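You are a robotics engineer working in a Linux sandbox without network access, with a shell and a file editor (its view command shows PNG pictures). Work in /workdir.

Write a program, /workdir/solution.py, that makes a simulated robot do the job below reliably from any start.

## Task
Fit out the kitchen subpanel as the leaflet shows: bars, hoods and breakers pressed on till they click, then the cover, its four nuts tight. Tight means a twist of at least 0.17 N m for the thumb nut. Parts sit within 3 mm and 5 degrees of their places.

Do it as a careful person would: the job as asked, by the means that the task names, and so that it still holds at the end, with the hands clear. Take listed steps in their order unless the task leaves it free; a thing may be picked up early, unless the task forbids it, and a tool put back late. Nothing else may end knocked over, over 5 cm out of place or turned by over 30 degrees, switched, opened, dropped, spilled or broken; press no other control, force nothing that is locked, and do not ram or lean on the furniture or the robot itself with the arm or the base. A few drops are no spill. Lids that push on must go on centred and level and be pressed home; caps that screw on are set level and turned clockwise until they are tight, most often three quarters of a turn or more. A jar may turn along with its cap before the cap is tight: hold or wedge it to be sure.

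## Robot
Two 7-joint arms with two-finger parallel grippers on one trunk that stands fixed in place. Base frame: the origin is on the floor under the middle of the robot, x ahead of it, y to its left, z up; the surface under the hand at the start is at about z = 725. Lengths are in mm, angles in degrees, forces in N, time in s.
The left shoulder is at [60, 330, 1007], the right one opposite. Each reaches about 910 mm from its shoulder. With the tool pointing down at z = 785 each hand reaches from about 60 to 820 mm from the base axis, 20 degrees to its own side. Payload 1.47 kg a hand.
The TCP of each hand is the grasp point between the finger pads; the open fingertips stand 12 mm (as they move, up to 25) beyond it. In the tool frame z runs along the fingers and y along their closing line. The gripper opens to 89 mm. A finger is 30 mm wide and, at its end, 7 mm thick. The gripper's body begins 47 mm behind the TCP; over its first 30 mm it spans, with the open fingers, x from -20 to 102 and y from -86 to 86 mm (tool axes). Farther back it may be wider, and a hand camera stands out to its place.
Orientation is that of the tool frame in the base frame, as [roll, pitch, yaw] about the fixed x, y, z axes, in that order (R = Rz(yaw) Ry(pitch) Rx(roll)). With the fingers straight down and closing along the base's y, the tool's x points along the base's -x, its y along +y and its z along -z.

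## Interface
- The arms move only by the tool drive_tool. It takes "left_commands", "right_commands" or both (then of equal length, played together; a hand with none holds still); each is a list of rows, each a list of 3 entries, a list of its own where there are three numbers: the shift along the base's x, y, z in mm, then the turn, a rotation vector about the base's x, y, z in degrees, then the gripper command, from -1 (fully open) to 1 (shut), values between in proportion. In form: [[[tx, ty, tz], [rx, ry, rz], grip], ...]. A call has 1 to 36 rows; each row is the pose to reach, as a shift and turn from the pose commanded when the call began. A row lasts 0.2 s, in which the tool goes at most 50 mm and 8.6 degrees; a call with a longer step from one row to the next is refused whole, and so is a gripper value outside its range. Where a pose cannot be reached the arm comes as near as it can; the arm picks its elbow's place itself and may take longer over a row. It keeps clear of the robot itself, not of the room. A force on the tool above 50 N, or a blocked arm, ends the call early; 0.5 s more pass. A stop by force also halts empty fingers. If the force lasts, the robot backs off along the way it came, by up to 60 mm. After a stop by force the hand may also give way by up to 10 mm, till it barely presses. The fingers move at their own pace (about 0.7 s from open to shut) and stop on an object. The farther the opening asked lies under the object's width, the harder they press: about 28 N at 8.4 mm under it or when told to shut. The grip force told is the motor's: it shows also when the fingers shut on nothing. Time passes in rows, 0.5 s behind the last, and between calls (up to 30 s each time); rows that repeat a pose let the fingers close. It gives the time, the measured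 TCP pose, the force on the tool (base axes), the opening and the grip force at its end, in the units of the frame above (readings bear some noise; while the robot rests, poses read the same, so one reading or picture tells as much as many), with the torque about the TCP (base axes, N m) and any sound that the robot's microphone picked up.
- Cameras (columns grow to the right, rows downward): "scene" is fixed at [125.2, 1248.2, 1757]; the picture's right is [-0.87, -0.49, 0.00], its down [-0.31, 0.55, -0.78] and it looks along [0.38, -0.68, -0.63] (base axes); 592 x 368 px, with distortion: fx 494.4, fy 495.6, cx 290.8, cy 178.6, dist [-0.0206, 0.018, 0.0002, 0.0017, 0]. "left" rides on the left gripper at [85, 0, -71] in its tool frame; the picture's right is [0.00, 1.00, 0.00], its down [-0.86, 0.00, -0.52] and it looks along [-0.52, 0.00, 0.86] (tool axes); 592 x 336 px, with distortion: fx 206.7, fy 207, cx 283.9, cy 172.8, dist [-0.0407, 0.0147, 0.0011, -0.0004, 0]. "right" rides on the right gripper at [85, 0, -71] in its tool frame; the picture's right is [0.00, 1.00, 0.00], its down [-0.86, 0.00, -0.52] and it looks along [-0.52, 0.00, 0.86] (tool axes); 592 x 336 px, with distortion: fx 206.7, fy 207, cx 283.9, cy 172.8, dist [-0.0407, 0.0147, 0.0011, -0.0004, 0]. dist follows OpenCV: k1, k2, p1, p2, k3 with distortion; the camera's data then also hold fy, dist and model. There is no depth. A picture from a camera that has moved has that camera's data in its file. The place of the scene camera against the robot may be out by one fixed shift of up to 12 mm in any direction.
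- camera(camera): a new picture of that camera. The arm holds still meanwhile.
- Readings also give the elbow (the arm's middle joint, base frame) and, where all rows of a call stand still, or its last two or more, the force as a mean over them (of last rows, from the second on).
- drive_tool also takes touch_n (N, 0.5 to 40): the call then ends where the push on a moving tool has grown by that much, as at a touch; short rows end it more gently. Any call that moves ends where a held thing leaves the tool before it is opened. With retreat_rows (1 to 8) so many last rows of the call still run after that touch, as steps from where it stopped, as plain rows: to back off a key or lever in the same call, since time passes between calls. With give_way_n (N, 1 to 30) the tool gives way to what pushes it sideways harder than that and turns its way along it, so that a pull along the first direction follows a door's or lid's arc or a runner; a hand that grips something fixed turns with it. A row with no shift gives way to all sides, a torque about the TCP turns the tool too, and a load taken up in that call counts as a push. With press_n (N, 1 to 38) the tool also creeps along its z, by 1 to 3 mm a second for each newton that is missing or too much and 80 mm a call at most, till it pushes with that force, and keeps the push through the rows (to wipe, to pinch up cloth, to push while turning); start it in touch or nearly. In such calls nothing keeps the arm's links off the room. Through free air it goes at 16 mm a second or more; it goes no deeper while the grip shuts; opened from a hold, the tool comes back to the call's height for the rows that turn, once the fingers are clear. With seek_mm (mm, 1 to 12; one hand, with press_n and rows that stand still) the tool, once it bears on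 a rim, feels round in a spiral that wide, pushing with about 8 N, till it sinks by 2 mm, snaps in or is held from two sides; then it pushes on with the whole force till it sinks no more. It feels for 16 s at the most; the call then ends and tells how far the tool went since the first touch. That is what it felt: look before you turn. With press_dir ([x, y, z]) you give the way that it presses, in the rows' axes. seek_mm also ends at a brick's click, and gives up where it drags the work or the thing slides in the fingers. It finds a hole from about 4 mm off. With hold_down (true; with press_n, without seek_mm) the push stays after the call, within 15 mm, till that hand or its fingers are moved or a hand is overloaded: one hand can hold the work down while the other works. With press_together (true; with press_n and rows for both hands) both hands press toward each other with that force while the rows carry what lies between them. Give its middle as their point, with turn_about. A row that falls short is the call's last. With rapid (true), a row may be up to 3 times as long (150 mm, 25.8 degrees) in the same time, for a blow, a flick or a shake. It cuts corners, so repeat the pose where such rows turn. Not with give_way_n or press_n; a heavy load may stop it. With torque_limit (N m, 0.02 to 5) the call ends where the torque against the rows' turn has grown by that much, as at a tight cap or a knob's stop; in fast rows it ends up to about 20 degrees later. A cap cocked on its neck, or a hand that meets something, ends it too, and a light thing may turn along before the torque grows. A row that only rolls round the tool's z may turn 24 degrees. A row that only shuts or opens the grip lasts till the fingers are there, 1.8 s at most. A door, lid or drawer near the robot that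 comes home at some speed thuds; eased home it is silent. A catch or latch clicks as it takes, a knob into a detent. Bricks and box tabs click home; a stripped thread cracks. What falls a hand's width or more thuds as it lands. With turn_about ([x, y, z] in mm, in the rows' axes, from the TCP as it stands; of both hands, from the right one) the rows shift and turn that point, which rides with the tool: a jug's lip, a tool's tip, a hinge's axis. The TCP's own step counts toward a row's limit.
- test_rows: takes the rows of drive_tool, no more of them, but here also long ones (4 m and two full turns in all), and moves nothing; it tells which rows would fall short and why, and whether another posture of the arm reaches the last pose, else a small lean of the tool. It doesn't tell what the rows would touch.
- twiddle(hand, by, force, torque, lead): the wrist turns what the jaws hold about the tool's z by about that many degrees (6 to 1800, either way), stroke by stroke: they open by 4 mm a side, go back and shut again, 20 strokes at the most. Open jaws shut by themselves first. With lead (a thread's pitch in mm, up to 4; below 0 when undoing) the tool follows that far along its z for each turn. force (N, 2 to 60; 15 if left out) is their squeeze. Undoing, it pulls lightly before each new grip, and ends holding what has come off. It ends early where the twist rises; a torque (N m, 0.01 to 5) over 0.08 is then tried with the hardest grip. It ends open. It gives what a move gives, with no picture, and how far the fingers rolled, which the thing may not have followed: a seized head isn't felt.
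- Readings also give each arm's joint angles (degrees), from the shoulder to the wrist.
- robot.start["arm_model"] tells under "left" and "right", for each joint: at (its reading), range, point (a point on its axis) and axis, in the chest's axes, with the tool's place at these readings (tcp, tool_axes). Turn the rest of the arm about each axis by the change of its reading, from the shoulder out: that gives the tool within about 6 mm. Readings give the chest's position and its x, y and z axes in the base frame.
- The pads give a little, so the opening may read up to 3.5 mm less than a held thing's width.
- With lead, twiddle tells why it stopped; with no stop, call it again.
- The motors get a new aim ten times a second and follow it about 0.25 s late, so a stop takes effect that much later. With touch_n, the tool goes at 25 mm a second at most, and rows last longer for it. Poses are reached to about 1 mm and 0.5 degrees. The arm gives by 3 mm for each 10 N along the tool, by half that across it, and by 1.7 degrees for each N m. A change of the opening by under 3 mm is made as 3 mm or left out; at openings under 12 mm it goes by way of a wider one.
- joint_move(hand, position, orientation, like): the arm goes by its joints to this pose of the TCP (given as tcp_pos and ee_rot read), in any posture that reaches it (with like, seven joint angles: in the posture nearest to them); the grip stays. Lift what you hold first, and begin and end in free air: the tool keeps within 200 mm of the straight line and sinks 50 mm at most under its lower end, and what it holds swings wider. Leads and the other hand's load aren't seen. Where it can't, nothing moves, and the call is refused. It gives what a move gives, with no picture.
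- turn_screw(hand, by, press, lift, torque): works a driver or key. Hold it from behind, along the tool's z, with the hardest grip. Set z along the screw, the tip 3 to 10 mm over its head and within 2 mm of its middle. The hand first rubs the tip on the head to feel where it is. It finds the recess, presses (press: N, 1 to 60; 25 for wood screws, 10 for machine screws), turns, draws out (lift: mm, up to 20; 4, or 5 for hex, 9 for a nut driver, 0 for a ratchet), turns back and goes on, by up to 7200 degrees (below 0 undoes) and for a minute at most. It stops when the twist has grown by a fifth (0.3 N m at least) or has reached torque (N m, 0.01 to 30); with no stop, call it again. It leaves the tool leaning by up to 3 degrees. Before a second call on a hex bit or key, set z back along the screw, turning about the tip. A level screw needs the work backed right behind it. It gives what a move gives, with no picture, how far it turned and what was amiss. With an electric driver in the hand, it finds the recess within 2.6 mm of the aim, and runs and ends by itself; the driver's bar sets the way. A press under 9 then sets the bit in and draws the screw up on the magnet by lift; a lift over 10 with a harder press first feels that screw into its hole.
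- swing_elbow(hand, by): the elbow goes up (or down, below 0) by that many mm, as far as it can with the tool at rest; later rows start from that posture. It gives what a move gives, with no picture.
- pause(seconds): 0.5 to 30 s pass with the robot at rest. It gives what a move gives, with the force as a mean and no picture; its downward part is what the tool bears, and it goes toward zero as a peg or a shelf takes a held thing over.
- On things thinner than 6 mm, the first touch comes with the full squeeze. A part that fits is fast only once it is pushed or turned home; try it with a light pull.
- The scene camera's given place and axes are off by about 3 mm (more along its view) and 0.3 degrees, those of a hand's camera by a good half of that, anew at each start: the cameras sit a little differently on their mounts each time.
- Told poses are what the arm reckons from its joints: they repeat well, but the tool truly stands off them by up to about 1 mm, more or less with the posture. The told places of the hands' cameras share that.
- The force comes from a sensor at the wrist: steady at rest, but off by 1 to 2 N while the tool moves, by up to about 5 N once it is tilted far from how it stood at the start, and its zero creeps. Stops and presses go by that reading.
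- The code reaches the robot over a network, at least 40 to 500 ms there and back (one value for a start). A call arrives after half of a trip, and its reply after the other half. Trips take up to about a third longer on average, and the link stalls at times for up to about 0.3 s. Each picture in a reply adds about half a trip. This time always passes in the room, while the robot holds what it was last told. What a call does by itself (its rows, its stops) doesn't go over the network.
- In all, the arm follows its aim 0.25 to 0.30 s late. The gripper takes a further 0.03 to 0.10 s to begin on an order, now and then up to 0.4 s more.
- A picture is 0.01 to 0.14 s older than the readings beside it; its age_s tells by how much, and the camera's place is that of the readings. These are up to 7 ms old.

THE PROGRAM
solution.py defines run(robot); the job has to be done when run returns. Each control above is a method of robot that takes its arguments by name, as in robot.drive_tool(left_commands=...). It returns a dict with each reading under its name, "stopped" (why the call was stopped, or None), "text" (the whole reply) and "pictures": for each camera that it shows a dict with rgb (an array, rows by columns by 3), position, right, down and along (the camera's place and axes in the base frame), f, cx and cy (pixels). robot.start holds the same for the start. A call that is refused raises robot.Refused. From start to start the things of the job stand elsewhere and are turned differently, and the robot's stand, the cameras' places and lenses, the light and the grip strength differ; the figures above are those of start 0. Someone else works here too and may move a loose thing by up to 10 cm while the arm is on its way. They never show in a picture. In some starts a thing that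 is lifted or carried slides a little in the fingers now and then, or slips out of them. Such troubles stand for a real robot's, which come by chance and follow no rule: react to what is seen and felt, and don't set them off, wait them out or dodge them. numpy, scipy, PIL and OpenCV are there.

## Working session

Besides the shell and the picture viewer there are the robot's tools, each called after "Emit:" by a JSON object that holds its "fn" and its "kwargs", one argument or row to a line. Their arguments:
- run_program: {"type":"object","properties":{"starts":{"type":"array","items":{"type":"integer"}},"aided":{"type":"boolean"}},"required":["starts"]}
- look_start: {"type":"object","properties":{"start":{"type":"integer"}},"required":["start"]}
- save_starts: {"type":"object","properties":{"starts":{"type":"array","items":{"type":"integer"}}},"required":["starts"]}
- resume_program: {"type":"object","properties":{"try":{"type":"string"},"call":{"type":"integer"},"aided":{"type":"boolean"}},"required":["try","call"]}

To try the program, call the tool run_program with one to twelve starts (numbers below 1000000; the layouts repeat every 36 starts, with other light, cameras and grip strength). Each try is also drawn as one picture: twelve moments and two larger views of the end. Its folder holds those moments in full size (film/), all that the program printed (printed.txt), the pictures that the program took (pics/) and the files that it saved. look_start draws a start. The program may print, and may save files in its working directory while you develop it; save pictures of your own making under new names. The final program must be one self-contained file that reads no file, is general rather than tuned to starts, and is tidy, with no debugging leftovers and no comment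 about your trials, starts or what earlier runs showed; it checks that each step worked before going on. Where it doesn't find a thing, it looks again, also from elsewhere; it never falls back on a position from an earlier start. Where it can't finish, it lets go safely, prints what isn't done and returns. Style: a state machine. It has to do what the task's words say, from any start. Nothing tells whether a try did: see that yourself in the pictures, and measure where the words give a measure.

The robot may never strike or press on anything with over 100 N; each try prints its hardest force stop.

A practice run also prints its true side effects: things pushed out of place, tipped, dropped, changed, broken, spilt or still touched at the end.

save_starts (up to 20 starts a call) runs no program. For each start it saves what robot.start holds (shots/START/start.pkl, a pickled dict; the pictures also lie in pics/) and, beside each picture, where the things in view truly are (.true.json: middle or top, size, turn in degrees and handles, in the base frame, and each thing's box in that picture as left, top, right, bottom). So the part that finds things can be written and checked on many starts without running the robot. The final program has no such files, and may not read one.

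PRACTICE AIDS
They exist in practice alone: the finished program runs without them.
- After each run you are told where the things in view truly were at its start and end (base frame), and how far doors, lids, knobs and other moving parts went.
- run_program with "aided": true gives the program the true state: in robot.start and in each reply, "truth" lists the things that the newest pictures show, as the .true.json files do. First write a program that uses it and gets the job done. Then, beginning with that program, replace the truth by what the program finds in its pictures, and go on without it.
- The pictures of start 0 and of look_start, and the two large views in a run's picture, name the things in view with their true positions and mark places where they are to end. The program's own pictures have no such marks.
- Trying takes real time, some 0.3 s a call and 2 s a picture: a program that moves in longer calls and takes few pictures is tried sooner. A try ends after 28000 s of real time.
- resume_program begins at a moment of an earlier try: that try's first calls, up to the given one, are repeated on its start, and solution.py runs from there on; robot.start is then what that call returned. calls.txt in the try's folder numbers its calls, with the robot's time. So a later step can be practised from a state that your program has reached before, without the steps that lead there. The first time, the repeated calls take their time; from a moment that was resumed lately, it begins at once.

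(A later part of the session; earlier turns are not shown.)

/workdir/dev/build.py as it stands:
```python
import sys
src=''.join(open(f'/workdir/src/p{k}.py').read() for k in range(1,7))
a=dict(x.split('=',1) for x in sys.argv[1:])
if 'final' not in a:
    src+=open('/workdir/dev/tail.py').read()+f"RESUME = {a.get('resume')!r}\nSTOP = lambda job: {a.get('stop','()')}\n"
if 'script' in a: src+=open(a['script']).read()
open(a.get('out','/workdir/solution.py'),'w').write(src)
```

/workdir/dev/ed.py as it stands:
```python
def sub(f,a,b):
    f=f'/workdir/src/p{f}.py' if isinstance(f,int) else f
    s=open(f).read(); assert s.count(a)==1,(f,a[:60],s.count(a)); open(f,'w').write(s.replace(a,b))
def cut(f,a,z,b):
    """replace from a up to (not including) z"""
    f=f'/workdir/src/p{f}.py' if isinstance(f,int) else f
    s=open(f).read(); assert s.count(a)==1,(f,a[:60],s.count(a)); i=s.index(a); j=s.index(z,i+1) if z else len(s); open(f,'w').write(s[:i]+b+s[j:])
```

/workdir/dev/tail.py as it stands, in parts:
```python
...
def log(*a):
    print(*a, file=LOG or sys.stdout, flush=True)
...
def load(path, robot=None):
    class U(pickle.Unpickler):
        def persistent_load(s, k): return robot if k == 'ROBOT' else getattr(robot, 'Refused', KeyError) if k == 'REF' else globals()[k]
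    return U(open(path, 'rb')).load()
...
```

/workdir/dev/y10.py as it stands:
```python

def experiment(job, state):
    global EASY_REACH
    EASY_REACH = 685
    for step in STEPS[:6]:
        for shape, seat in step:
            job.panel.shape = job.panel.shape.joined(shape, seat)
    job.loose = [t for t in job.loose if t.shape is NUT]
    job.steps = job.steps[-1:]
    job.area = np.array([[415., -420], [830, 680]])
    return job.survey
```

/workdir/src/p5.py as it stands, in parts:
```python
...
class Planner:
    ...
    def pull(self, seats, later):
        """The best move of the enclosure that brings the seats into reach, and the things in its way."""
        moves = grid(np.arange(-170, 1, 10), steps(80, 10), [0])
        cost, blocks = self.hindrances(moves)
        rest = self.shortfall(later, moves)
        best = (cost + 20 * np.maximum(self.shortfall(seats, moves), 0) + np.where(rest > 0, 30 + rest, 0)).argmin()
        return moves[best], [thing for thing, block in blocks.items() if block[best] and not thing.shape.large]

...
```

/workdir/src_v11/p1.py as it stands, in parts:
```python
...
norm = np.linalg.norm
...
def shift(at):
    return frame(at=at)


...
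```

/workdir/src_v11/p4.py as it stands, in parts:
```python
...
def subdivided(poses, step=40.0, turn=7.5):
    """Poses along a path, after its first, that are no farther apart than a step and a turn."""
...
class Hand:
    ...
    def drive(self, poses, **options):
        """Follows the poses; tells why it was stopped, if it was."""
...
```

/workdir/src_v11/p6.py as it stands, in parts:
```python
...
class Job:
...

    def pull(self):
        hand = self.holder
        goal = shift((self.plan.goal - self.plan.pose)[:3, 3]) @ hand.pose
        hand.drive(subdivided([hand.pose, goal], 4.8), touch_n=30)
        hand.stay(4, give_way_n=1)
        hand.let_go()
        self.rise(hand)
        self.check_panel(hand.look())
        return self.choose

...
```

View /workdir/runs/046_start156/film.png

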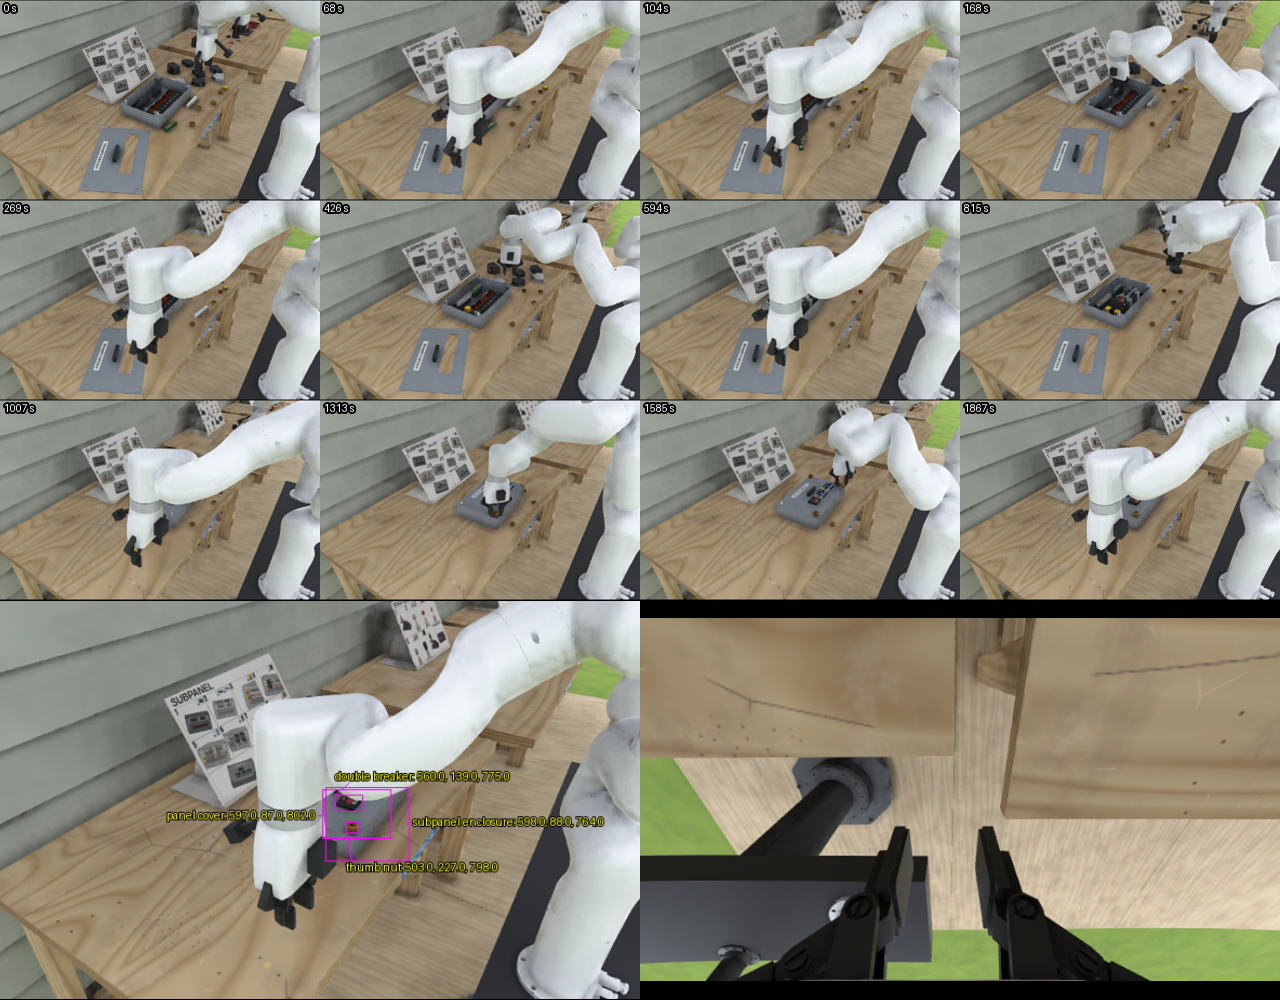

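```bash
cd /workdir && python3 - <<'E'
import glob,re,numpy as np
for f in sorted(glob.glob('runs/04[36]_*/log.txt')):
    L=open(f).read().split('\n')
    for i,l in enumerate(L):
        if l.startswith('==') and ' pull ' in l:
            plan=[x for x in L[:i] if x.startswith('PLAN')][-1]
            v=[np.array(m.split(),float) for m in re.findall(r'\[([-\d\. ]+)\]',plan)]
            g=lambda s:[np.array(m.split(),float) for m in re.findall(r'\[([-\d\. ]+)\]',s)]
            p0=g(L[i-1])[0]; p1,F=g(L[i+1])[:2]; p2=g(L[i+2])[0]
            want=(v[2]-v[0])[:2]; got=(p1-p0)[:2]
            print(f[5:16],plan.split()[5],want.round(),'got',got.round(),'short',round(float(np.linalg.norm(want-got)),1),'F',F.round(),'then',(p2-p1)[:2].round(1),'STOP' if 'stopped' in L[i+1] else '')
E
```

```text
043_start12 w3 [-20.   0.] got [-13.  -3.] short 7.7 F [9. 1. 0.] then [0.2 0.1] 
043_start12 w3 [10.  0.] got [6. 2.] short 4.6 F [-10.  -3.   4.] then [0. 0.] 
043_start14 w3 [-50.  20.] got [-45.  16.] short 6.7 F [10. -5. -2.] then [0.2 0. ] 
043_start14 w3 [-50.  20.] got [-46.  17.] short 5.1 F [ 9. -4. -1.] then [0.2 0. ] 
043_start14 w3 [-20.   0.] got [-15.   0.] short 5.3 F [10.  0. -0.] then [0. 0.] 
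043_start14 w3 [-50.  80.] got [-48.  73.] short 7.5 F [ 3. -8. -0.] then [0.2 0.1] 
043_start14 w3 [-30.  20.] got [-24.  16.] short 7.2 F [ 8. -6. -1.] then [0.2 0. ] 
043_start15 w3 [-60.  30.] got [-56.  26.] short 5.8 F [ 7. -4. -0.] then [0. 0.] 
043_start15 w3 [-70. -40.] got [-63. -34.] short 9.8 F [9. 8. 0.] then [ 0.2 -0.2] 
043_start15 w3 [-10. -30.] got [ -7. -21.] short 9.2 F [ 3. 10. -0.] then [-0.1  0. ] 
043_start15 w3 [-10. -20.] got [ -8. -16.] short 4.5 F [ 7. 10. -2.] then [0.2 0. ] 
043_start16 w3 [-50.  30.] got [-44.  26.] short 7.5 F [11. -6.  0.] then [0.1 0. ] 
043_start17 w3 [-40.  20.] got [-37.  17.] short 4.0 F [ 8. -5. -1.] then [0.2 0. ] 
043_start18 w3 [ 0. 30.] got [-4. 23.] short 8.2 F [-0. -8. -0.] then [0. 0.] 
043_start18 w3 [-40. -30.] got [-34. -28.] short 6.4 F [10.  6. -0.] then [0.1 0. ] 
043_start18 w3 [-10. -10.] got [-6. -7.] short 5.4 F [ 8.  8. -0.] then [0.2 0. ] 
043_start19 w3 [-100.  -20.] got [-94. -17.] short 7.1 F [ 9.  3. -0.] then [0.1 0. ] 
043_start20 w3 [-40.   0.] got [-33.   0.] short 6.9 F [10.  0. -1.] then [0.1 0. ] 
046_start15 w14 [-20. -10.] got [-13.  -3.] short 9.8 F [11.  5. -0.] then [0.2 0. ] 
046_start15 w14 [-10. -10.] got [-3. -1.] short 11.4 F [10.  7. -0.] then [-0.1 -0.2] 
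046_start15 w14 [-10. -10.] got [-1. -0.] short 13.0 F [11.  9. -0.] then [0.1 0. ] 
046_start15 w14 [-10. -10.] got [-2. -1.] short 12.5 F [10. 10. -1.] then [0.1 0. ] 
046_start15 w14 [-10. -10.] got [-2. -1.] short 12.5 F [10.  9. -1.] then [0.1 0. ] 
046_start15 w14 [-10. -10.] got [-1. -0.] short 13.1 F [10. 10. -0.] then [ 0.  -0.1] 
046_start15 w14 [-10.   0.] got [-4.  2.] short 6.0 F [12. -1. -0.] then [ 0.3 -1.4] 
```

```bash
cd /workdir && PYTHONPATH=dev python3 - <<'E'
from ed import *
sub(6,'''    def pull(self):
        hand = self.holder
        goal = shift((self.plan.goal - self.plan.pose)[:3, 3]) @ hand.pose
        hand.drive(subdivided([hand.pose, goal], 4.8), touch_n=30)
''','''    def pull(self):
        """Slides the enclosure along the bench, in several goes because the arm gives under the load."""
        hand = self.holder
        goal = shift((self.plan.goal - self.plan.pose)[:3, 3]) @ hand.pose
        for force in (30, 10, 10):
            if norm((goal - hand.pose)[:2, 3]) < 3 or hand.drive(subdivided([hand.pose, goal], 4.8), touch_n=force):
                break
''')
E
python3 dev/build.py script=dev/y10.py 'stop=("insert",)'
```

```text
(no output)
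```

Emit:
{"fn": "resume_program", "kwargs": {
  "try": "045_start156",
  "call": 458,
  "aided": true
}}

```text
start 156: the program ran to its end; ended at 1042 s after 44 calls; force stops 0; side effects: sub nut2 is still touched; picture: runs/047_start156/film.png
truly, at the start (base frame, mm): subpanel enclosure middle [663.0, 119.0, 764.0], turned -89.0 degrees; panel cover middle [599.0, 494.0, 739.0], turned -61.0 degrees; neutral bar middle [520.0, 20.0, 734.0], turned -90.0 degrees; ground bar middle [519.0, 240.0, 736.0], turned -98.0 degrees; lug hood middle [596.0, -77.0, 734.0], turned 24.0 degrees; lug hood middle [430.0, -201.0, 734.0], turned 81.0 degrees; double breaker middle [781.0, -224.0, 750.0], turned 95.0 degrees; ground fault breaker middle [507.0, -287.0, 737.0], turned 53.0 degrees; single breaker middle [579.0, -172.0, 737.0], turned 148.0 degrees; single breaker middle [743.0, -379.0, 737.0], turned -86.0 degrees; ground fault breaker middle [680.0, -112.0, 737.0], turned -13.0 degrees; single breaker middle [622.0, -288.0, 737.0], turned -87.0 degrees; single breaker middle [563.0, -381.0, 737.0], turned 81.0 degrees; thumb nut middle [445.0, 178.0, 733.0], turned -138.0 degrees; thumb nut middle [428.0, -33.0, 733.0], turned 96.0 degrees; thumb nut middle [437.0, -150.0, 733.0], turned -26.0 degrees
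truly, at the end (base frame, mm): subpanel enclosure middle [596.0, 84.0, 764.0], turned -88.0 degrees; panel cover middle [595.0, 83.0, 802.0], turned -88.0 degrees; double breaker middle [559.0, 136.0, 775.0], turned -88.0 degrees; ground fault breaker middle [560.0, 97.0, 775.0], turned -88.0 degrees; single breaker middle [562.0, 47.0, 775.0], turned -88.0 degrees; single breaker middle [564.0, -4.0, 775.0], turned -88.0 degrees; ground fault breaker middle [563.0, 21.0, 775.0], turned -88.0 degrees; single breaker middle [561.0, 72.0, 775.0], turned -88.0 degrees; single breaker middle [565.0, -29.0, 775.0], turned -88.0 degrees; thumb nut middle [445.0, 178.0, 733.0], turned -138.0 degrees; thumb nut middle [428.0, -33.0, 733.0], turned 96.0 degrees; thumb nut middle [437.0, -149.0, 733.0], turned -24.0 degrees; thumb nut middle [517.0, -111.0, 733.0], turned 95.0 degrees
left: 4 t None real 79
```

```bash
cd /workdir && d=$(ls -d runs/*_start156 | tail -1) && awk '/PLAN enclosure/{f=1} f{print; n++} n>40{exit}' $d/log.txt | sed 's/q \[.*\]//' | cut -c1-200
```

```text
PLAN enclosure left cost 1.8 w14 at [624.1  93.6 819.5] tilt 0 up [0. 0. 1.] -> None [604.1  83.6 819.5] tilt 0 up [0. 0. 1.]
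== 27 pick real 41 cpu 7
28 t1014 l drive15  [623.6  93.9 832.8] F [-0.2  0.  -0.5] T [0.01, -0.01, 0.01] o 25.5  
   align a0029_enclosure met 0.68 moved [ 1.3 -0.3  1.1] [-0.  0.  0.] err [1.3 0.9 7.9] yaw -87.93 (-88.0, 0)
30 t1016 l drive3 {'touch_n': 4.0} [626.   92.9 820.1] F [-0.2  0.4 -0.2] T [-0.05, -0.03, 0.01] o 25.5  
31 t1017 l drive1  [625.2  92.9 819.7] F [-1.8  0.6 -0.3] T [0.02, 0.0, 0.0] o 14.1  
== 31 pull real 48 cpu 7
32 t1018 l drive5 {'touch_n': 30} [612.1  89.8 820.7] F [10.4  4.9 -0.4] T [0.21, -0.17, -0.21] o 14.1  
33 t1020 l drive3 {'touch_n': 10} [605.8  85.1 819.8] F [10.4  7.7 -0.4] T [0.14, -0.34, -0.1] o 14.1  
34 t1021 l drive4 {'give_way_n': 1} [605.9  85.1 819.8] F [ 0.9  2.8 -0.7] T [-0.06, -0.02, 0.13] o 14.1  
35 t1023 l drive1  [605.   83.2 819.3] F [ 0.1  0.2 -0.3] T [-0.02, 0.02, 0.01] o 25.5  
36 t1024 l drive3  [604.2  83.1 845.8] F [-0.1  0.4 -0.5] T [-0.05, -0.03, 0.01] o 25.5  
   align a0037_enclosure met 0.59 moved [1.6 0.7 0.9] [-0.  -0.   0.3] err [0.5 2.2 7.7] yaw -87.49 (-88.0, 0)
== 37 choose real 64 cpu 7
38 t1029 l drive17  [400.4 580.1 940.4] F [-0.1  0.1 -0.4] T [0.0, -0.02, 0.0] o 25.5  
PLAN nut left cost 7.2 w24 at [ 437.2 -149.1  753.9] tilt 0 up [0. 0. 1.] -> (-143, -88, 65.5) [502.3 225.3 819.4] tilt 0 up [0. 0. 1.]
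== 39 pick real 70 cpu 9
40 t1036 l drive20  [ 437.9 -149.3  845.6] F [ 0.   0.1 -0.3] T [-0.01, 0.01, 0.01] o 35.7  
   align a0041_nut met 0.73 moved [ 0.4  0.4 -0.1] [0. 0. 0.] err [ 0.6  1.3 -0.1] yaw -39.84 (-26.0, 0)
42 t1041 l drive20 {'touch_n': 4.0} [ 437.  -148.6  754. ] F [ 0.1  0.  -0.3] T [0.0, 0.01, 0.01] o 35.7  
43 t1042 l drive1  [ 437.1 -148.5  754.3] F [ 0.1  0.2 -0.2] T [-0.02, 0.0, 0.01] o 24.0  
   align a0044_nut met 0.87 moved [-0.9 -0.8 -0.3] [-0. -0. -0.] err [-0.6 -1.3 -0.3] yaw -39.60 (-24.0, 0)
```

```bash
cd /workdir && python3 dev/build.py final=1 && cp solution.py final_v4.py && awk 'length>120' solution.py | wc -l && python3 -m py_compile solution.py && diff final_v2.py solution.py
```

```text
0
441a442
> COVER_SEAT = (0, 0, 63.5)
469c470
<     [(COVER, (0, 0, 63.5))],
---
>     [(COVER, COVER_SEAT)],
1368c1369,1372
<         """A plan that gets a stray back onto the bench, the enclosure into reach, or a part toward its seat."""
---
>         """A plan that gets a stray back onto the bench, the enclosure into reach, or a part toward its seat.
> 
>         Before the cover hides the enclosure's walls, the nuts' studs are brought well into reach.
>         """
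1371c1375
<         seats = later if steps_left[0][0][0] is COVER else [seat for _, seat in steps_left[0]]
---
>         seats, slack = (later, 4) if steps_left[0][0][0] is COVER else ([seat for _, seat in steps_left[0]], 8)
1375c1379
<         if self.shortfall(seats, np.zeros((1, 3)))[0] > 8:
---
>         if self.shortfall(seats, np.zeros((1, 3)))[0] > slack:
1379c1383
<                 plan = self.set_aside(in_the_way, self.hands) or self.wall_grip(move)
---
>                 plan = self.set_aside(in_the_way, self.hands) or self.haul(move)
1577c1581
<                 return self.wall_grip(moves[total.argmin()])
---
>                 return self.haul(moves[total.argmin()])
1580,1583c1584,1590
<     def wall_grip(self, move):
<         """A plan that holds the enclosure by a long wall for that move."""
<         grasps = [Grasp(upright_tool((x, y, 47 + fingertip(3)), turn), 3.0, abs(x) / 30)
<                   for x in steps(80, 20) for y in (-103.6, 103.6) for turn in (0, 180)]
---
>     def haul(self, move):
>         """A plan that holds the enclosure for that move: by a long wall, or by the cover's handle once that is on."""
>         if any(thing.shape is COVER for thing in self.job.loose):
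>             grasps = [Grasp(upright_tool((x, y, 47 + fingertip(3)), turn), 3.0, abs(x) / 30)
>                       for x in steps(80, 20) for y in (-103.6, 103.6) for turn in (0, 180)]
>         else:
>             grasps = [replace(grasp, pose=shift(COVER_SEAT) @ grasp.pose) for grasp in COVER.grasps if grasp.fits]
1928a1936
>         """Slides the enclosure along the bench, in several goes because the arm gives under the load."""
1931c1939,1941
<         hand.drive(subdivided([hand.pose, goal], 4.8), touch_n=30)
---
>         for force in (30, 10, 10):
>             if norm((goal - hand.pose)[:2, 3]) < 3 or hand.drive(subdivided([hand.pose, goal], 4.8), touch_n=force):
>                 break
```

Emit:
{"fn": "run_program", "kwargs": {
  "starts": [166,167,168,169,170,171,172,173,174,175,176,192]
}}

```text
start 166: the program ran to its end; ended at 1756 s after 488 calls; force stops 0; side effects: none; picture: runs/048_start166/film.png
truly, at the start (base frame, mm): subpanel enclosure middle [683.0, 267.0, 764.0], turned -83.0 degrees; panel cover middle [642.0, 648.0, 739.0], turned 15.0 degrees; neutral bar middle [460.0, 172.0, 736.0], turned -84.0 degrees; ground bar middle [499.0, 330.0, 734.0], turned -89.0 degrees; lug hood middle [523.0, 211.0, 734.0], turned 166.0 degrees; lug hood middle [461.0, 475.0, 734.0], turned -105.0 degrees; double breaker middle [635.0, 28.0, 750.0], turned -127.0 degrees; ground fault breaker middle [576.0, -111.0, 737.0], turned -166.0 degrees; single breaker middle [783.0, -151.0, 737.0], turned 159.0 degrees; single breaker middle [465.0, -110.0, 737.0], turned -172.0 degrees; ground fault breaker middle [446.0, 21.0, 737.0], turned -161.0 degrees; single breaker middle [766.0, -10.0, 737.0], turned 157.0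 degrees; single breaker middle [594.0, -244.0, 737.0], turned 154.0 degrees; thumb nut middle [527.0, 463.0, 733.0], turned 28.0 degrees; thumb nut middle [413.0, 384.0, 733.0], turned 80.0 degrees; thumb nut middle [513.0, 122.0, 733.0], turned 35.0 degrees
truly, at the end (base frame, mm): subpanel enclosure middle [634.0, 290.0, 764.0], turned -85.0 degrees; panel cover middle [634.0, 290.0, 802.0], turned -85.0 degrees; double breaker middle [595.0, 339.0, 775.0], turned -85.0 degrees; ground fault breaker middle [598.0, 301.0, 775.0], turned -85.0 degrees; single breaker middle [606.0, 200.0, 775.0], turned -85.0 degrees; single breaker middle [600.0, 276.0, 775.0], turned -85.0 degrees; ground fault breaker middle [604.0, 225.0, 775.0], turned -85.0 degrees; single breaker middle [609.0, 175.0, 775.0], turned -85.0 degrees; single breaker middle [602.0, 251.0, 775.0], turned -85.0 degrees; thumb nut middle [534.0, 425.0, 798.0], turned 48.0 degrees; thumb nut middle [710.0, 440.0, 798.0], turned 62.0 degrees; thumb nut middle [734.0, 155.0, 798.0], turned -10.0 degrees; thumb nut middle [558.0, 140.0, 798.0], turned -99.0 degrees
The subpanel is fitted out.

start 167: the program ran to its end; ended at 1674 s after 545 calls; force stops 0; side effects: none; picture: runs/048_start167/film.png
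truly, at the start (base frame, mm): subpanel enclosure middle [696.0, 122.0, 764.0], turned -88.0 degrees; panel cover middle [667.0, 496.0, 739.0], turned -71.0 degrees; neutral bar middle [514.0, 34.0, 736.0], turned -97.0 degrees; ground bar middle [537.0, 201.0, 734.0], turned -75.0 degrees; lug hood middle [508.0, 118.0, 734.0], turned 2.0 degrees; lug hood middle [453.0, 211.0, 734.0], turned -173.0 degrees; double breaker middle [445.0, -150.0, 750.0], turned -153.0 degrees; ground fault breaker middle [506.0, -367.0, 737.0], turned -66.0 degrees; single breaker middle [752.0, -113.0, 737.0], turned 31.0 degrees; single breaker middle [567.0, -240.0, 737.0], turned -71.0 degrees; ground fault breaker middle [605.0, -344.0, 737.0], turned -149.0 degrees; single breaker middle [683.0, -221.0, 737.0], turned 62.0 degrees; single breaker middle [890.0, -308.0, 737.0], turned 136.0 degrees; thumb nut middle [542.0, 276.0, 733.0], turned 56.0 degrees; thumb nut middle [422.0, 57.0, 733.0], turned 154.0 degrees; thumb nut middle [566.0, -104.0, 733.0], turned 68.0 degrees
truly, at the end (base frame, mm): subpanel enclosure middle [596.0, 100.0, 764.0], turned -87.0 degrees; panel cover middle [596.0, 99.0, 802.0], turned -87.0 degrees; double breaker middle [558.0, 151.0, 775.0], turned -87.0 degrees; ground fault breaker middle [564.0, 37.0, 775.0], turned -87.0 degrees; single breaker middle [565.0, 11.0, 775.0], turned -87.0 degrees; single breaker middle [561.0, 88.0, 775.0], turned -87.0 degrees; ground fault breaker middle [560.0, 113.0, 775.0], turned -87.0 degrees; single breaker middle [562.0, 62.0, 775.0], turned -87.0 degrees; single breaker middle [566.0, -14.0, 775.0], turned -87.0 degrees; thumb nut middle [501.0, 239.0, 798.0], turned 67.0 degrees; thumb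 nut middle [515.0, -47.0, 798.0], turned 112.0 degrees; thumb nut middle [677.0, 247.0, 798.0], turned 144.0 degrees; thumb nut middle [690.0, -38.0, 798.0], turned -48.0 degrees
The subpanel is fitted out.

start 168: the program ran to its end; ended at 1526 s after 505 calls; force stops 0; side effects: none; picture: runs/048_start168/film.png
truly, at the start (base frame, mm): subpanel enclosure middle [719.0, 322.0, 764.0], turned -88.0 degrees; panel cover middle [692.0, 696.0, 739.0], turned 67.0 degrees; neutral bar middle [560.0, 263.0, 736.0], turned -99.0 degrees; ground bar middle [525.0, 401.0, 734.0], turned -34.0 degrees; lug hood middle [699.0, 59.0, 734.0], turned -43.0 degrees; lug hood middle [484.0, 65.0, 734.0], turned 89.0 degrees; double breaker middle [654.0, -217.0, 750.0], turned 53.0 degrees; ground fault breaker middle [801.0, -30.0, 737.0], turned -159.0 degrees; single breaker middle [585.0, 70.0, 737.0], turned 76.0 degrees; single breaker middle [683.0, -44.0, 737.0], turned -147.0 degrees; ground fault breaker middle [811.0, 74.0, 737.0], turned -158.0 degrees; single breaker middle [783.0, -106.0, 737.0], turned -175.0 degrees; single breaker middle [558.0, -61.0, 737.0], turned 105.0 degrees; thumb nut middle [488.0, 560.0, 733.0], turned -167.0 degrees; thumb nut middle [506.0, 289.0, 733.0], turned 159.0 degrees; thumb nut middle [510.0, 172.0, 733.0], turned -66.0 degrees
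truly, at the end (base frame, mm): subpanel enclosure middle [650.0, 330.0, 764.0], turned -88.0 degrees; panel cover middle [650.0, 330.0, 802.0], turned -88.0 degrees; double breaker middle [613.0, 381.0, 775.0], turned -88.0 degrees; ground fault breaker middle [617.0, 267.0, 775.0], turned -88.0 degrees; single breaker middle [615.0, 318.0, 775.0], turned -88.0 degrees; single breaker middle [616.0, 292.0, 775.0], turned -88.0 degrees; ground fault breaker middle [614.0, 343.0, 775.0], turned -88.0 degrees; single breaker middle [618.0, 216.0, 775.0], turned -88.0 degrees; single breaker middle [617.0, 241.0, 775.0], turned -88.0 degrees; thumb nut middle [558.0, 470.0, 798.0], turned 156.0 degrees; thumb nut middle [734.0, 475.0, 798.0], turned 147.0 degrees; thumb nut middle [742.0, 189.0, 798.0], turned -57.0 degrees; thumb nut middle [566.0, 184.0, 798.0], turned 87.0 degrees
Setback in pick: the fingers missed the neutral bar
The subpanel is fitted out.

start 169: the program ran to its end; ended at 1622 s after 449 calls; force stops 0; side effects: none; picture: runs/048_start169/film.png
truly, at the start (base frame, mm): subpanel enclosure middle [655.0, 210.0, 764.0], turned -90.0 degrees; panel cover middle [577.0, 612.0, 739.0], turned 110.0 degrees; neutral bar middle [486.0, 167.0, 734.0], turned -67.0 degrees; ground bar middle [512.0, 287.0, 736.0], turned -96.0 degrees; lug hood middle [430.0, 308.0, 734.0], turned 22.0 degrees; lug hood middle [476.0, 54.0, 734.0], turned 157.0 degrees; double breaker middle [644.0, -262.0, 750.0], turned -122.0 degrees; ground fault breaker middle [742.0, -141.0, 737.0], turned 28.0 degrees; single breaker middle [569.0, -57.0, 737.0], turned -69.0 degrees; single breaker middle [780.0, -241.0, 737.0], turned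 31.0 degrees; ground fault breaker middle [442.0, -124.0, 737.0], turned 159.0 degrees; single breaker middle [747.0, -47.0, 737.0], turned -62.0 degrees; single breaker middle [511.0, -262.0, 737.0], turned 167.0 degrees; thumb nut middle [475.0, 375.0, 733.0], turned -141.0 degrees; thumb nut middle [424.0, 259.0, 733.0], turned -17.0 degrees; thumb nut middle [430.0, 72.0, 733.0], turned 175.0 degrees
truly, at the end (base frame, mm): subpanel enclosure middle [618.0, 211.0, 764.0], turned -90.0 degrees; panel cover middle [617.0, 211.0, 802.0], turned -90.0 degrees; double breaker middle [583.0, 263.0, 775.0], turned -90.0 degrees; ground fault breaker middle [584.0, 149.0, 775.0], turned -89.0 degrees; single breaker middle [583.0, 199.0, 775.0], turned -90.0 degrees; single breaker middle [584.0, 123.0, 775.0], turned -89.0 degrees; ground fault breaker middle [583.0, 225.0, 775.0], turned -90.0 degrees; single breaker middle [584.0, 98.0, 775.0], turned -90.0 degrees; single breaker middle [583.0, 174.0, 775.0], turned -90.0 degrees; thumb nut middle [705.0, 354.0, 798.0], turned -157.0 degrees; thumb nut middle [531.0, 67.0, 798.0], turned -59.0 degrees; thumb nut middle [529.0, 353.0, 798.0], turned -166.0 degrees
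The subpanel is fitted out.

start 170: the program ran to its end; ended at 1541 s after 524 calls; force stops 0; side effects: none; picture: runs/048_start170/film.png
truly, at the start (base frame, mm): subpanel enclosure middle [685.0, 222.0, 764.0], turned -87.0 degrees; panel cover middle [677.0, 613.0, 739.0], turned 84.0 degrees; neutral bar middle [405.0, -79.0, 734.0], turned -86.0 degrees; ground bar middle [510.0, 200.0, 734.0], turned 75.0 degrees; lug hood middle [523.0, 126.0, 734.0], turned 90.0 degrees; lug hood middle [441.0, 115.0, 734.0], turned 80.0 degrees; double breaker middle [705.0, -216.0, 750.0], turned 160.0 degrees; ground fault breaker middle [586.0, -148.0, 737.0], turned 101.0 degrees; single breaker middle [459.0, -262.0, 737.0], turned -142.0 degrees; single breaker middle [479.0, -144.0, 737.0], turned -122.0 degrees; ground fault breaker middle [681.0, -120.0, 737.0], turned 114.0 degrees; single breaker middle [709.0, -35.0, 737.0], turned -167.0 degrees; single breaker middle [519.0, -8.0, 737.0], turned 30.0 degrees; thumb nut middle [525.0, 391.0, 733.0], turned -43.0 degrees; thumb nut middle [427.0, 265.0, 733.0], turned -56.0 degrees; thumb nut middle [524.0, 278.0, 733.0], turned 3.0 degrees
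truly, at the end (base frame, mm): subpanel enclosure middle [627.0, 238.0, 764.0], turned -88.0 degrees; panel cover middle [627.0, 239.0, 802.0], turned -88.0 degrees; double breaker middle [590.0, 289.0, 775.0], turned -88.0 degrees; ground fault breaker middle [591.0, 251.0, 775.0], turned -88.0 degrees; single breaker middle [595.0, 150.0, 775.0], turned -88.0 degrees; single breaker middle [592.0, 226.0, 775.0], turned -88.0 degrees; ground fault breaker middle [594.0, 175.0, 775.0], turned -88.0 degrees; single breaker middle [595.0, 124.0, 775.0], turned -88.0 degrees; single breaker middle [593.0, 201.0, 775.0], turned -88.0 degrees; thumb nut middle [543.0, 92.0, 798.0], turned -175.0 degrees; thumb nut middle [710.0, 384.0, 798.0], turned -75.0 degrees; thumb nut middle [534.0, 378.0, 798.0], turned -69.0 degrees; thumb nut middle [719.0, 98.0, 798.0], turned 52.0 degrees
Setback in pick: the fingers missed the hood
The subpanel is fitted out.

start 171: the program ran to its end; ended at 1648 s after 531 calls; force stops 0; side effects: none; picture: runs/048_start171/film.png
truly, at the start (base frame, mm): subpanel enclosure middle [674.0, 150.0, 764.0], turned 85.0 degrees; panel cover middle [709.0, 588.0, 739.0], turned -161.0 degrees; neutral bar middle [481.0, 4.0, 734.0], turned -47.0 degrees; ground bar middle [479.0, 265.0, 734.0], turned 66.0 degrees; lug hood middle [683.0, 398.0, 734.0], turned 22.0 degrees; lug hood middle [611.0, -67.0, 734.0], turned 20.0 degrees; double breaker middle [704.0, -277.0, 750.0], turned -140.0 degrees; ground fault breaker middle [808.0, -126.0, 737.0], turned -76.0 degrees; single breaker middle [582.0, -157.0, 737.0], turned -180.0 degrees; single breaker middle [457.0, -223.0, 737.0], turned 57.0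 degrees; ground fault breaker middle [683.0, -145.0, 737.0], turned 156.0 degrees; single breaker middle [482.0, -104.0, 737.0], turned 47.0 degrees; single breaker middle [574.0, -313.0, 737.0], turned 134.0 degrees; thumb nut middle [454.0, 431.0, 733.0], turned -151.0 degrees; thumb nut middle [532.0, 366.0, 733.0], turned 122.0 degrees; thumb nut middle [508.0, 94.0, 733.0], turned -76.0 degrees
truly, at the end (base frame, mm): subpanel enclosure middle [606.0, 168.0, 764.0], turned 84.0 degrees; panel cover middle [605.0, 169.0, 802.0], turned 84.0 degrees; double breaker middle [635.0, 113.0, 775.0], turned 84.0 degrees; ground fault breaker middle [646.0, 226.0, 775.0], turned 84.0 degrees; single breaker middle [649.0, 252.0, 775.0], turned 84.0 degrees; single breaker middle [644.0, 201.0, 775.0], turned 84.0 degrees; ground fault breaker middle [639.0, 151.0, 775.0], turned 84.0 degrees; single breaker middle [642.0, 176.0, 775.0], turned 84.0 degrees; single breaker middle [651.0, 277.0, 775.0], turned 84.0 degrees; thumb nut middle [532.0, 319.0, 798.0], turned -179.0 degrees; thumb nut middle [707.0, 302.0, 798.0], turned 16.0 degrees; thumb nut middle [679.0, 18.0, 798.0], turned 118.0 degrees; thumb nut middle [504.0, 34.0, 798.0], turned -77.0 degrees
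Setback in pick: the fingers missed the ground fault breaker
The subpanel is fitted out.

start 172: the program ran to its end; ended at 1687 s after 558 calls; force stops 0; side effects: none; picture: runs/048_start172/film.png
truly, at the start (base frame, mm): subpanel enclosure middle [716.0, 49.0, 764.0], turned -84.0 degrees; panel cover middle [720.0, 409.0, 739.0], turned 86.0 degrees; neutral bar middle [539.0, -274.0, 734.0], turned -4.0 degrees; ground bar middle [512.0, 287.0, 734.0], turned 101.0 degrees; lug hood middle [459.0, 55.0, 734.0], turned 79.0 degrees; lug hood middle [560.0, 131.0, 734.0], turned -136.0 degrees; double breaker middle [584.0, -383.0, 750.0], turned -45.0 degrees; ground fault breaker middle [698.0, -372.0, 737.0], turned 117.0 degrees; single breaker middle [564.0, -188.0, 758.0], turned -96.0 degrees; single breaker middle [752.0, -184.0, 737.0], turned -159.0 degrees; ground fault breaker middle [528.0, -75.0, 737.0], turned 52.0 degrees; single breaker middle [666.0, -200.0, 737.0], turned 108.0 degrees; single breaker middle [804.0, -337.0, 737.0], turned 22.0 degrees; thumb nut middle [497.0, 133.0, 733.0], turned -164.0 degrees; thumb nut middle [558.0, 17.0, 733.0], turned -88.0 degrees; thumb nut middle [880.0, -262.0, 733.0], turned 59.0 degrees
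truly, at the end (base frame, mm): subpanel enclosure middle [613.0, 33.0, 764.0], turned -82.0 degrees; panel cover middle [613.0, 33.0, 802.0], turned -82.0 degrees; double breaker middle [572.0, 80.0, 775.0], turned -82.0 degrees; ground fault breaker middle [587.0, -33.0, 775.0], turned -82.0 degrees; single breaker middle [580.0, 17.0, 775.0], turned -83.0 degrees; single breaker middle [583.0, -8.0, 775.0], turned -82.0 degrees; ground fault breaker middle [577.0, 42.0, 775.0], turned -83.0 degrees; single breaker middle [590.0, -58.0, 774.0], turned -82.0 degrees; single breaker middle [594.0, -83.0, 774.0], turned -82.0 degrees; thumb nut middle [545.0, -121.0, 798.0], turned 162.0 degrees; thumb nut middle [719.0, -98.0, 798.0], turned -58.0 degrees; thumb nut middle [682.0, 186.0, 798.0], turned 76.0 degrees; thumb nut middle [507.0, 163.0, 798.0], turned 126.0 degrees
The subpanel is fitted out.

start 173: the program ran to its end; ended at 1918 s after 759 calls; force stops 0; side effects: none; picture: runs/048_start173/film.png
truly, at the start (base frame, mm): subpanel enclosure middle [655.0, 110.0, 764.0], turned -90.0 degrees; panel cover middle [669.0, 514.0, 739.0], turned 29.0 degrees; neutral bar middle [508.0, -215.0, 734.0], turned -106.0 degrees; ground bar middle [657.0, 311.0, 734.0], turned -175.0 degrees; lug hood middle [448.0, 366.0, 734.0], turned -121.0 degrees; lug hood middle [479.0, 118.0, 734.0], turned 146.0 degrees; double breaker middle [642.0, -97.0, 750.0], turned 159.0 degrees; ground fault breaker middle [739.0, -381.0, 737.0], turned 161.0 degrees; single breaker middle [533.0, -102.0, 737.0], turned -75.0 degrees; single breaker middle [748.0, -113.0, 737.0], turned 157.0 degrees; ground fault breaker middle [474.0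, 10.0, 737.0], turned -85.0 degrees; single breaker middle [545.0, -331.0, 737.0], turned -131.0 degrees; single breaker middle [895.0, -200.0, 737.0], turned 7.0 degrees; thumb nut middle [505.0, 228.0, 733.0], turned 94.0 degrees; thumb nut middle [499.0, 185.0, 733.0], turned -15.0 degrees; thumb nut middle [580.0, -209.0, 733.0], turned 35.0 degrees
truly, at the end (base frame, mm): subpanel enclosure middle [604.0, 116.0, 764.0], turned -92.0 degrees; panel cover middle [604.0, 116.0, 802.0], turned -92.0 degrees; double breaker middle [571.0, 170.0, 775.0], turned -92.0 degrees; ground fault breaker middle [570.0, 132.0, 775.0], turned -92.0 degrees; single breaker middle [569.0, 106.0, 775.0], turned -92.0 degrees; single breaker middle [566.0, 30.0, 775.0], turned -92.0 degrees; ground fault breaker middle [567.0, 56.0, 775.0], turned -92.0 degrees; single breaker middle [568.0, 81.0, 775.0], turned -92.0 degrees; single breaker middle [565.0, 5.0, 775.0], turned -92.0 degrees; thumb nut middle [697.0, 256.0, 798.0], turned 137.0 degrees; thumb nut middle [521.0, 262.0, 798.0], turned 4.0 degrees; thumb nut middle [687.0, -30.0, 798.0], turned 34.0 degrees; thumb nut middle [511.0, -24.0, 798.0], turned -59.0 degrees
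Setback in hand_over: the single breaker slipped out
Setback in fish: the single breaker slipped out
Setback in insert: the cover slipped out
Setback in put_down: the nut slipped out
Setback in put_down: the nut slipped out
The subpanel is fitted out.

start 174: the program ran to its end; ended at 1949 s after 616 calls; force stops 0; side effects: none; picture: runs/048_start174/film.png
truly, at the start (base frame, mm): subpanel enclosure middle [685.0, 243.0, 764.0], turned -95.0 degrees; panel cover middle [648.0, 605.0, 739.0], turned 175.0 degrees; neutral bar middle [565.0, -33.0, 734.0], turned -85.0 degrees; ground bar middle [497.0, 218.0, 734.0], turned -90.0 degrees; lug hood middle [535.0, 429.0, 734.0], turned 13.0 degrees; lug hood middle [466.0, 40.0, 734.0], turned 25.0 degrees; double breaker middle [743.0, -217.0, 750.0], turned 100.0 degrees; ground fault breaker middle [746.0, -99.0, 737.0], turned 30.0 degrees; single breaker middle [495.0, -79.0, 737.0], turned -167.0 degrees; single breaker middle [537.0, -275.0, 737.0], turned -50.0 degrees; ground fault breaker middle [651.0, -3.0, 737.0], turned 109.0 degrees; single breaker middle [493.0, 116.0, 737.0], turned 112.0 degrees; single breaker middle [471.0, -182.0, 737.0], turned -65.0 degrees; thumb nut middle [490.0, 378.0, 733.0], turned 83.0 degrees; thumb nut middle [407.0, 359.0, 733.0], turned -102.0 degrees; thumb nut middle [400.0, 143.0, 733.0], turned 82.0 degrees
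truly, at the end (base frame, mm): subpanel enclosure middle [646.0, 258.0, 764.0], turned -96.0 degrees; panel cover middle [646.0, 258.0, 802.0], turned -96.0 degrees; double breaker middle [617.0, 314.0, 775.0], turned -96.0 degrees; ground fault breaker middle [606.0, 200.0, 775.0], turned -96.0 degrees; single breaker middle [601.0, 149.0, 775.0], turned -95.0 degrees; single breaker middle [608.0, 225.0, 775.0], turned -96.0 degrees; ground fault breaker middle [613.0, 276.0, 775.0], turned -96.0 degrees; single breaker middle [603.0, 175.0, 775.0], turned -96.0 degrees; single breaker middle [610.0, 250.0, 775.0], turned -95.0 degrees; thumb nut middle [572.0, 409.0, 798.0], turned 74.0 degrees; thumb nut middle [748.0, 392.0, 798.0], turned -128.0 degrees; thumb nut middle [720.0, 107.0, 798.0], turned 91.0 degrees; thumb nut middle [545.0, 124.0, 798.0], turned -81.0 degrees
Setback in pick: something is in the way at the ground fault breaker
Setback in insert: the single breaker slipped out
The subpanel is fitted out.

start 175: the program ran to its end; ended at 1650 s after 532 calls; force stops 0; side effects: none; picture: runs/048_start175/film.png
truly, at the start (base frame, mm): subpanel enclosure middle [691.0, 159.0, 764.0], turned -90.0 degrees; panel cover middle [581.0, 565.0, 739.0], turned -57.0 degrees; neutral bar middle [424.0, 182.0, 734.0], turned -125.0 degrees; ground bar middle [531.0, 224.0, 734.0], turned 108.0 degrees; lug hood middle [453.0, -27.0, 734.0], turned -43.0 degrees; lug hood middle [404.0, -55.0, 734.0], turned 99.0 degrees; double breaker middle [820.0, -263.0, 750.0], turned 8.0 degrees; ground fault breaker middle [532.0, -351.0, 737.0], turned 129.0 degrees; single breaker middle [509.0, 60.0, 737.0], turned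 64.0 degrees; single breaker middle [633.0, -87.0, 737.0], turned -3.0 degrees; ground fault breaker middle [755.0, -98.0, 737.0], turned 121.0 degrees; single breaker middle [485.0, -198.0, 737.0], turned -56.0 degrees; single breaker middle [622.0, -247.0, 737.0], turned 25.0 degrees; thumb nut middle [540.0, 305.0, 733.0], turned -104.0 degrees; thumb nut middle [500.0, -70.0, 733.0], turned -168.0 degrees; thumb nut middle [455.0, -120.0, 733.0], turned 12.0 degrees
truly, at the end (base frame, mm): subpanel enclosure middle [620.0, 201.0, 764.0], turned -92.0 degrees; panel cover middle [620.0, 200.0, 802.0], turned -92.0 degrees; double breaker middle [587.0, 255.0, 775.0], turned -92.0 degrees; ground fault breaker middle [586.0, 217.0, 775.0], turned -92.0 degrees; single breaker middle [584.0, 166.0, 775.0], turned -92.0 degrees; single breaker middle [581.0, 90.0, 775.0], turned -92.0 degrees; ground fault breaker middle [583.0, 141.0, 775.0], turned -92.0 degrees; single breaker middle [582.0, 115.0, 775.0], turned -92.0 degrees; single breaker middle [585.0, 191.0, 775.0], turned -92.0 degrees; thumb nut middle [538.0, 347.0, 798.0], turned -119.0 degrees; thumb nut middle [527.0, 61.0, 798.0], turned 167.0 degrees; thumb nut middle [703.0, 55.0, 798.0], turned 16.0 degrees; thumb nut middle [713.0, 341.0, 798.0], turned 25.0 degrees
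Setback in pick: something is in the way at the ground fault breaker
The subpanel is fitted out.

start 176: the program ran to its end; ended at 1117 s after 506 calls; force stops 0; side effects: none; picture: runs/048_start176/film.png
truly, at the start (base frame, mm): subpanel enclosure middle [655.0, 310.0, 764.0], turned -90.0 degrees; panel cover middle [616.0, 672.0, 739.0], turned -151.0 degrees; neutral bar middle [460.0, 233.0, 734.0], turned 1.0 degrees; ground bar middle [479.0, 459.0, 734.0], turned -3.0 degrees; lug hood middle [493.0, 414.0, 734.0], turned -98.0 degrees; lug hood middle [422.0, 183.0, 734.0], turned -29.0 degrees; double breaker middle [706.0, -144.0, 750.0], turned 163.0 degrees; ground fault breaker middle [484.0, -150.0, 737.0], turned 167.0 degrees; single breaker middle [777.0, 41.0, 737.0], turned -125.0 degrees; single breaker middle [459.0, 82.0, 758.0], turned 178.0 degrees; ground fault breaker middle [667.0, 72.0, 737.0], turned -87.0 degrees; single breaker middle [549.0, -3.0, 737.0], turned -107.0 degrees; single breaker middle [441.0, -27.0, 737.0], turned -29.0 degrees; thumb nut middle [503.0, 327.0, 733.0], turned 30.0 degrees; thumb nut middle [416.0, 407.0, 733.0], turned -75.0 degrees; thumb nut middle [450.0, 322.0, 733.0], turned -40.0 degrees
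truly, at the end (base frame, mm): subpanel enclosure middle [655.0, 310.0, 764.0], turned -90.0 degrees; panel cover middle [616.0, 672.0, 739.0], turned -151.0 degrees; neutral bar middle [558.0, 127.0, 734.0], turned -24.0 degrees; ground bar middle [479.0, 459.0, 734.0], turned -3.0 degrees; lug hood middle [493.0, 414.0, 734.0], turned -98.0 degrees; lug hood middle [410.0, 127.0, 734.0], turned -21.0 degrees; ground fault breaker middle [484.0, -150.0, 737.0], turned 167.0 degrees; single breaker middle [455.0, 78.0, 758.0], turned 179.0 degrees; ground fault breaker middle [667.0, 72.0, 737.0], turned -87.0 degrees; single breaker middle [549.0, -3.0, 737.0], turned -107.0 degrees; single breaker middle [441.0, -27.0, 737.0], turned -29.0 degrees; thumb nut middle [503.0, 327.0, 733.0], turned 30.0 degrees; thumb nut middle [416.0, 407.0, 733.0], turned -75.0 degrees; thumb nut middle [450.0, 322.0, 733.0], turned -40.0 degrees; thumb nut middle [523.0, 101.0, 733.0], turned -118.0 degrees
Setback in hand_over: the neutral bar slipped out
Setback in hand_over: the neutral bar doesn't sit in the other hand as it should
Setback in hand_over: the neutral bar doesn't sit in the other hand as it should
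Setback in hand_over: the neutral bar doesn't sit in the other hand as it should
Setback in hand_over: the neutral bar doesn't sit in the other hand as it should
Setback in hand_over: the neutral bar doesn't sit in the other hand as it should
Setback in hand_over: the neutral bar doesn't sit in the fingers as it should
Setback in hand_over: the neutral bar doesn't sit in the other hand as it should
Setback in hand_over: the neutral bar doesn't sit in the other hand as it should
Setback in hand_over: the neutral bar doesn't sit in the fingers as it should
Not done: neutral bar, ground bar, hood, hood, double breaker, ground fault breaker, ground fault breaker, single breaker, single breaker, single breaker, single breaker, cover, nut, nut, nut, nut

start 192: the program ran to its end; ended at 1559 s after 533 calls; force stops 0; side effects: none; picture: runs/048_start192/film.png
truly, at the start (base frame, mm): subpanel enclosure middle [663.0, 119.0, 764.0], turned -89.0 degrees; panel cover middle [599.0, 494.0, 739.0], turned -61.0 degrees; neutral bar middle [520.0, 20.0, 734.0], turned -90.0 degrees; ground bar middle [519.0, 240.0, 736.0], turned -98.0 degrees; lug hood middle [596.0, -77.0, 734.0], turned 24.0 degrees; lug hood middle [430.0, -201.0, 734.0], turned 81.0 degrees; double breaker middle [781.0, -224.0, 750.0], turned 95.0 degrees; ground fault breaker middle [507.0, -287.0, 737.0], turned 53.0 degrees; single breaker middle [579.0, -172.0, 737.0], turned 148.0 degrees; single breaker middle [743.0, -379.0, 737.0], turned -86.0 degrees; ground fault breaker middle [680.0, -112.0, 737.0], turned -13.0 degrees; single breaker middle [622.0, -288.0, 737.0], turned -87.0 degrees; single breaker middle [563.0, -381.0, 737.0], turned 81.0 degrees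; thumb nut middle [445.0, 178.0, 733.0], turned -138.0 degrees; thumb nut middle [428.0, -33.0, 733.0], turned 96.0 degrees; thumb nut middle [437.0, -150.0, 733.0], turned -26.0 degrees
truly, at the end (base frame, mm): subpanel enclosure middle [602.0, 99.0, 764.0], turned -89.0 degrees; panel cover middle [601.0, 100.0, 802.0], turned -89.0 degrees; double breaker middle [566.0, 152.0, 775.0], turned -89.0 degrees; ground fault breaker middle [567.0, 113.0, 775.0], turned -89.0 degrees; single breaker middle [567.0, 63.0, 775.0], turned -89.0 degrees; single breaker middle [568.0, 12.0, 775.0], turned -89.0 degrees; ground fault breaker middle [567.0, 37.0, 775.0], turned -89.0 degrees; single breaker middle [567.0, 88.0, 775.0], turned -89.0 degrees; single breaker middle [568.0, -14.0, 775.0], turned -89.0 degrees; thumb nut middle [688.0, 243.0, 798.0], turned -165.0 degrees; thumb nut middle [691.0, -43.0, 798.0], turned 86.0 degrees; thumb nut middle [512.0, 241.0, 798.0], turned 12.0 degrees; thumb nut middle [515.0, -45.0, 798.0], turned 75.0 degrees
The subpanel is fitted out.
```

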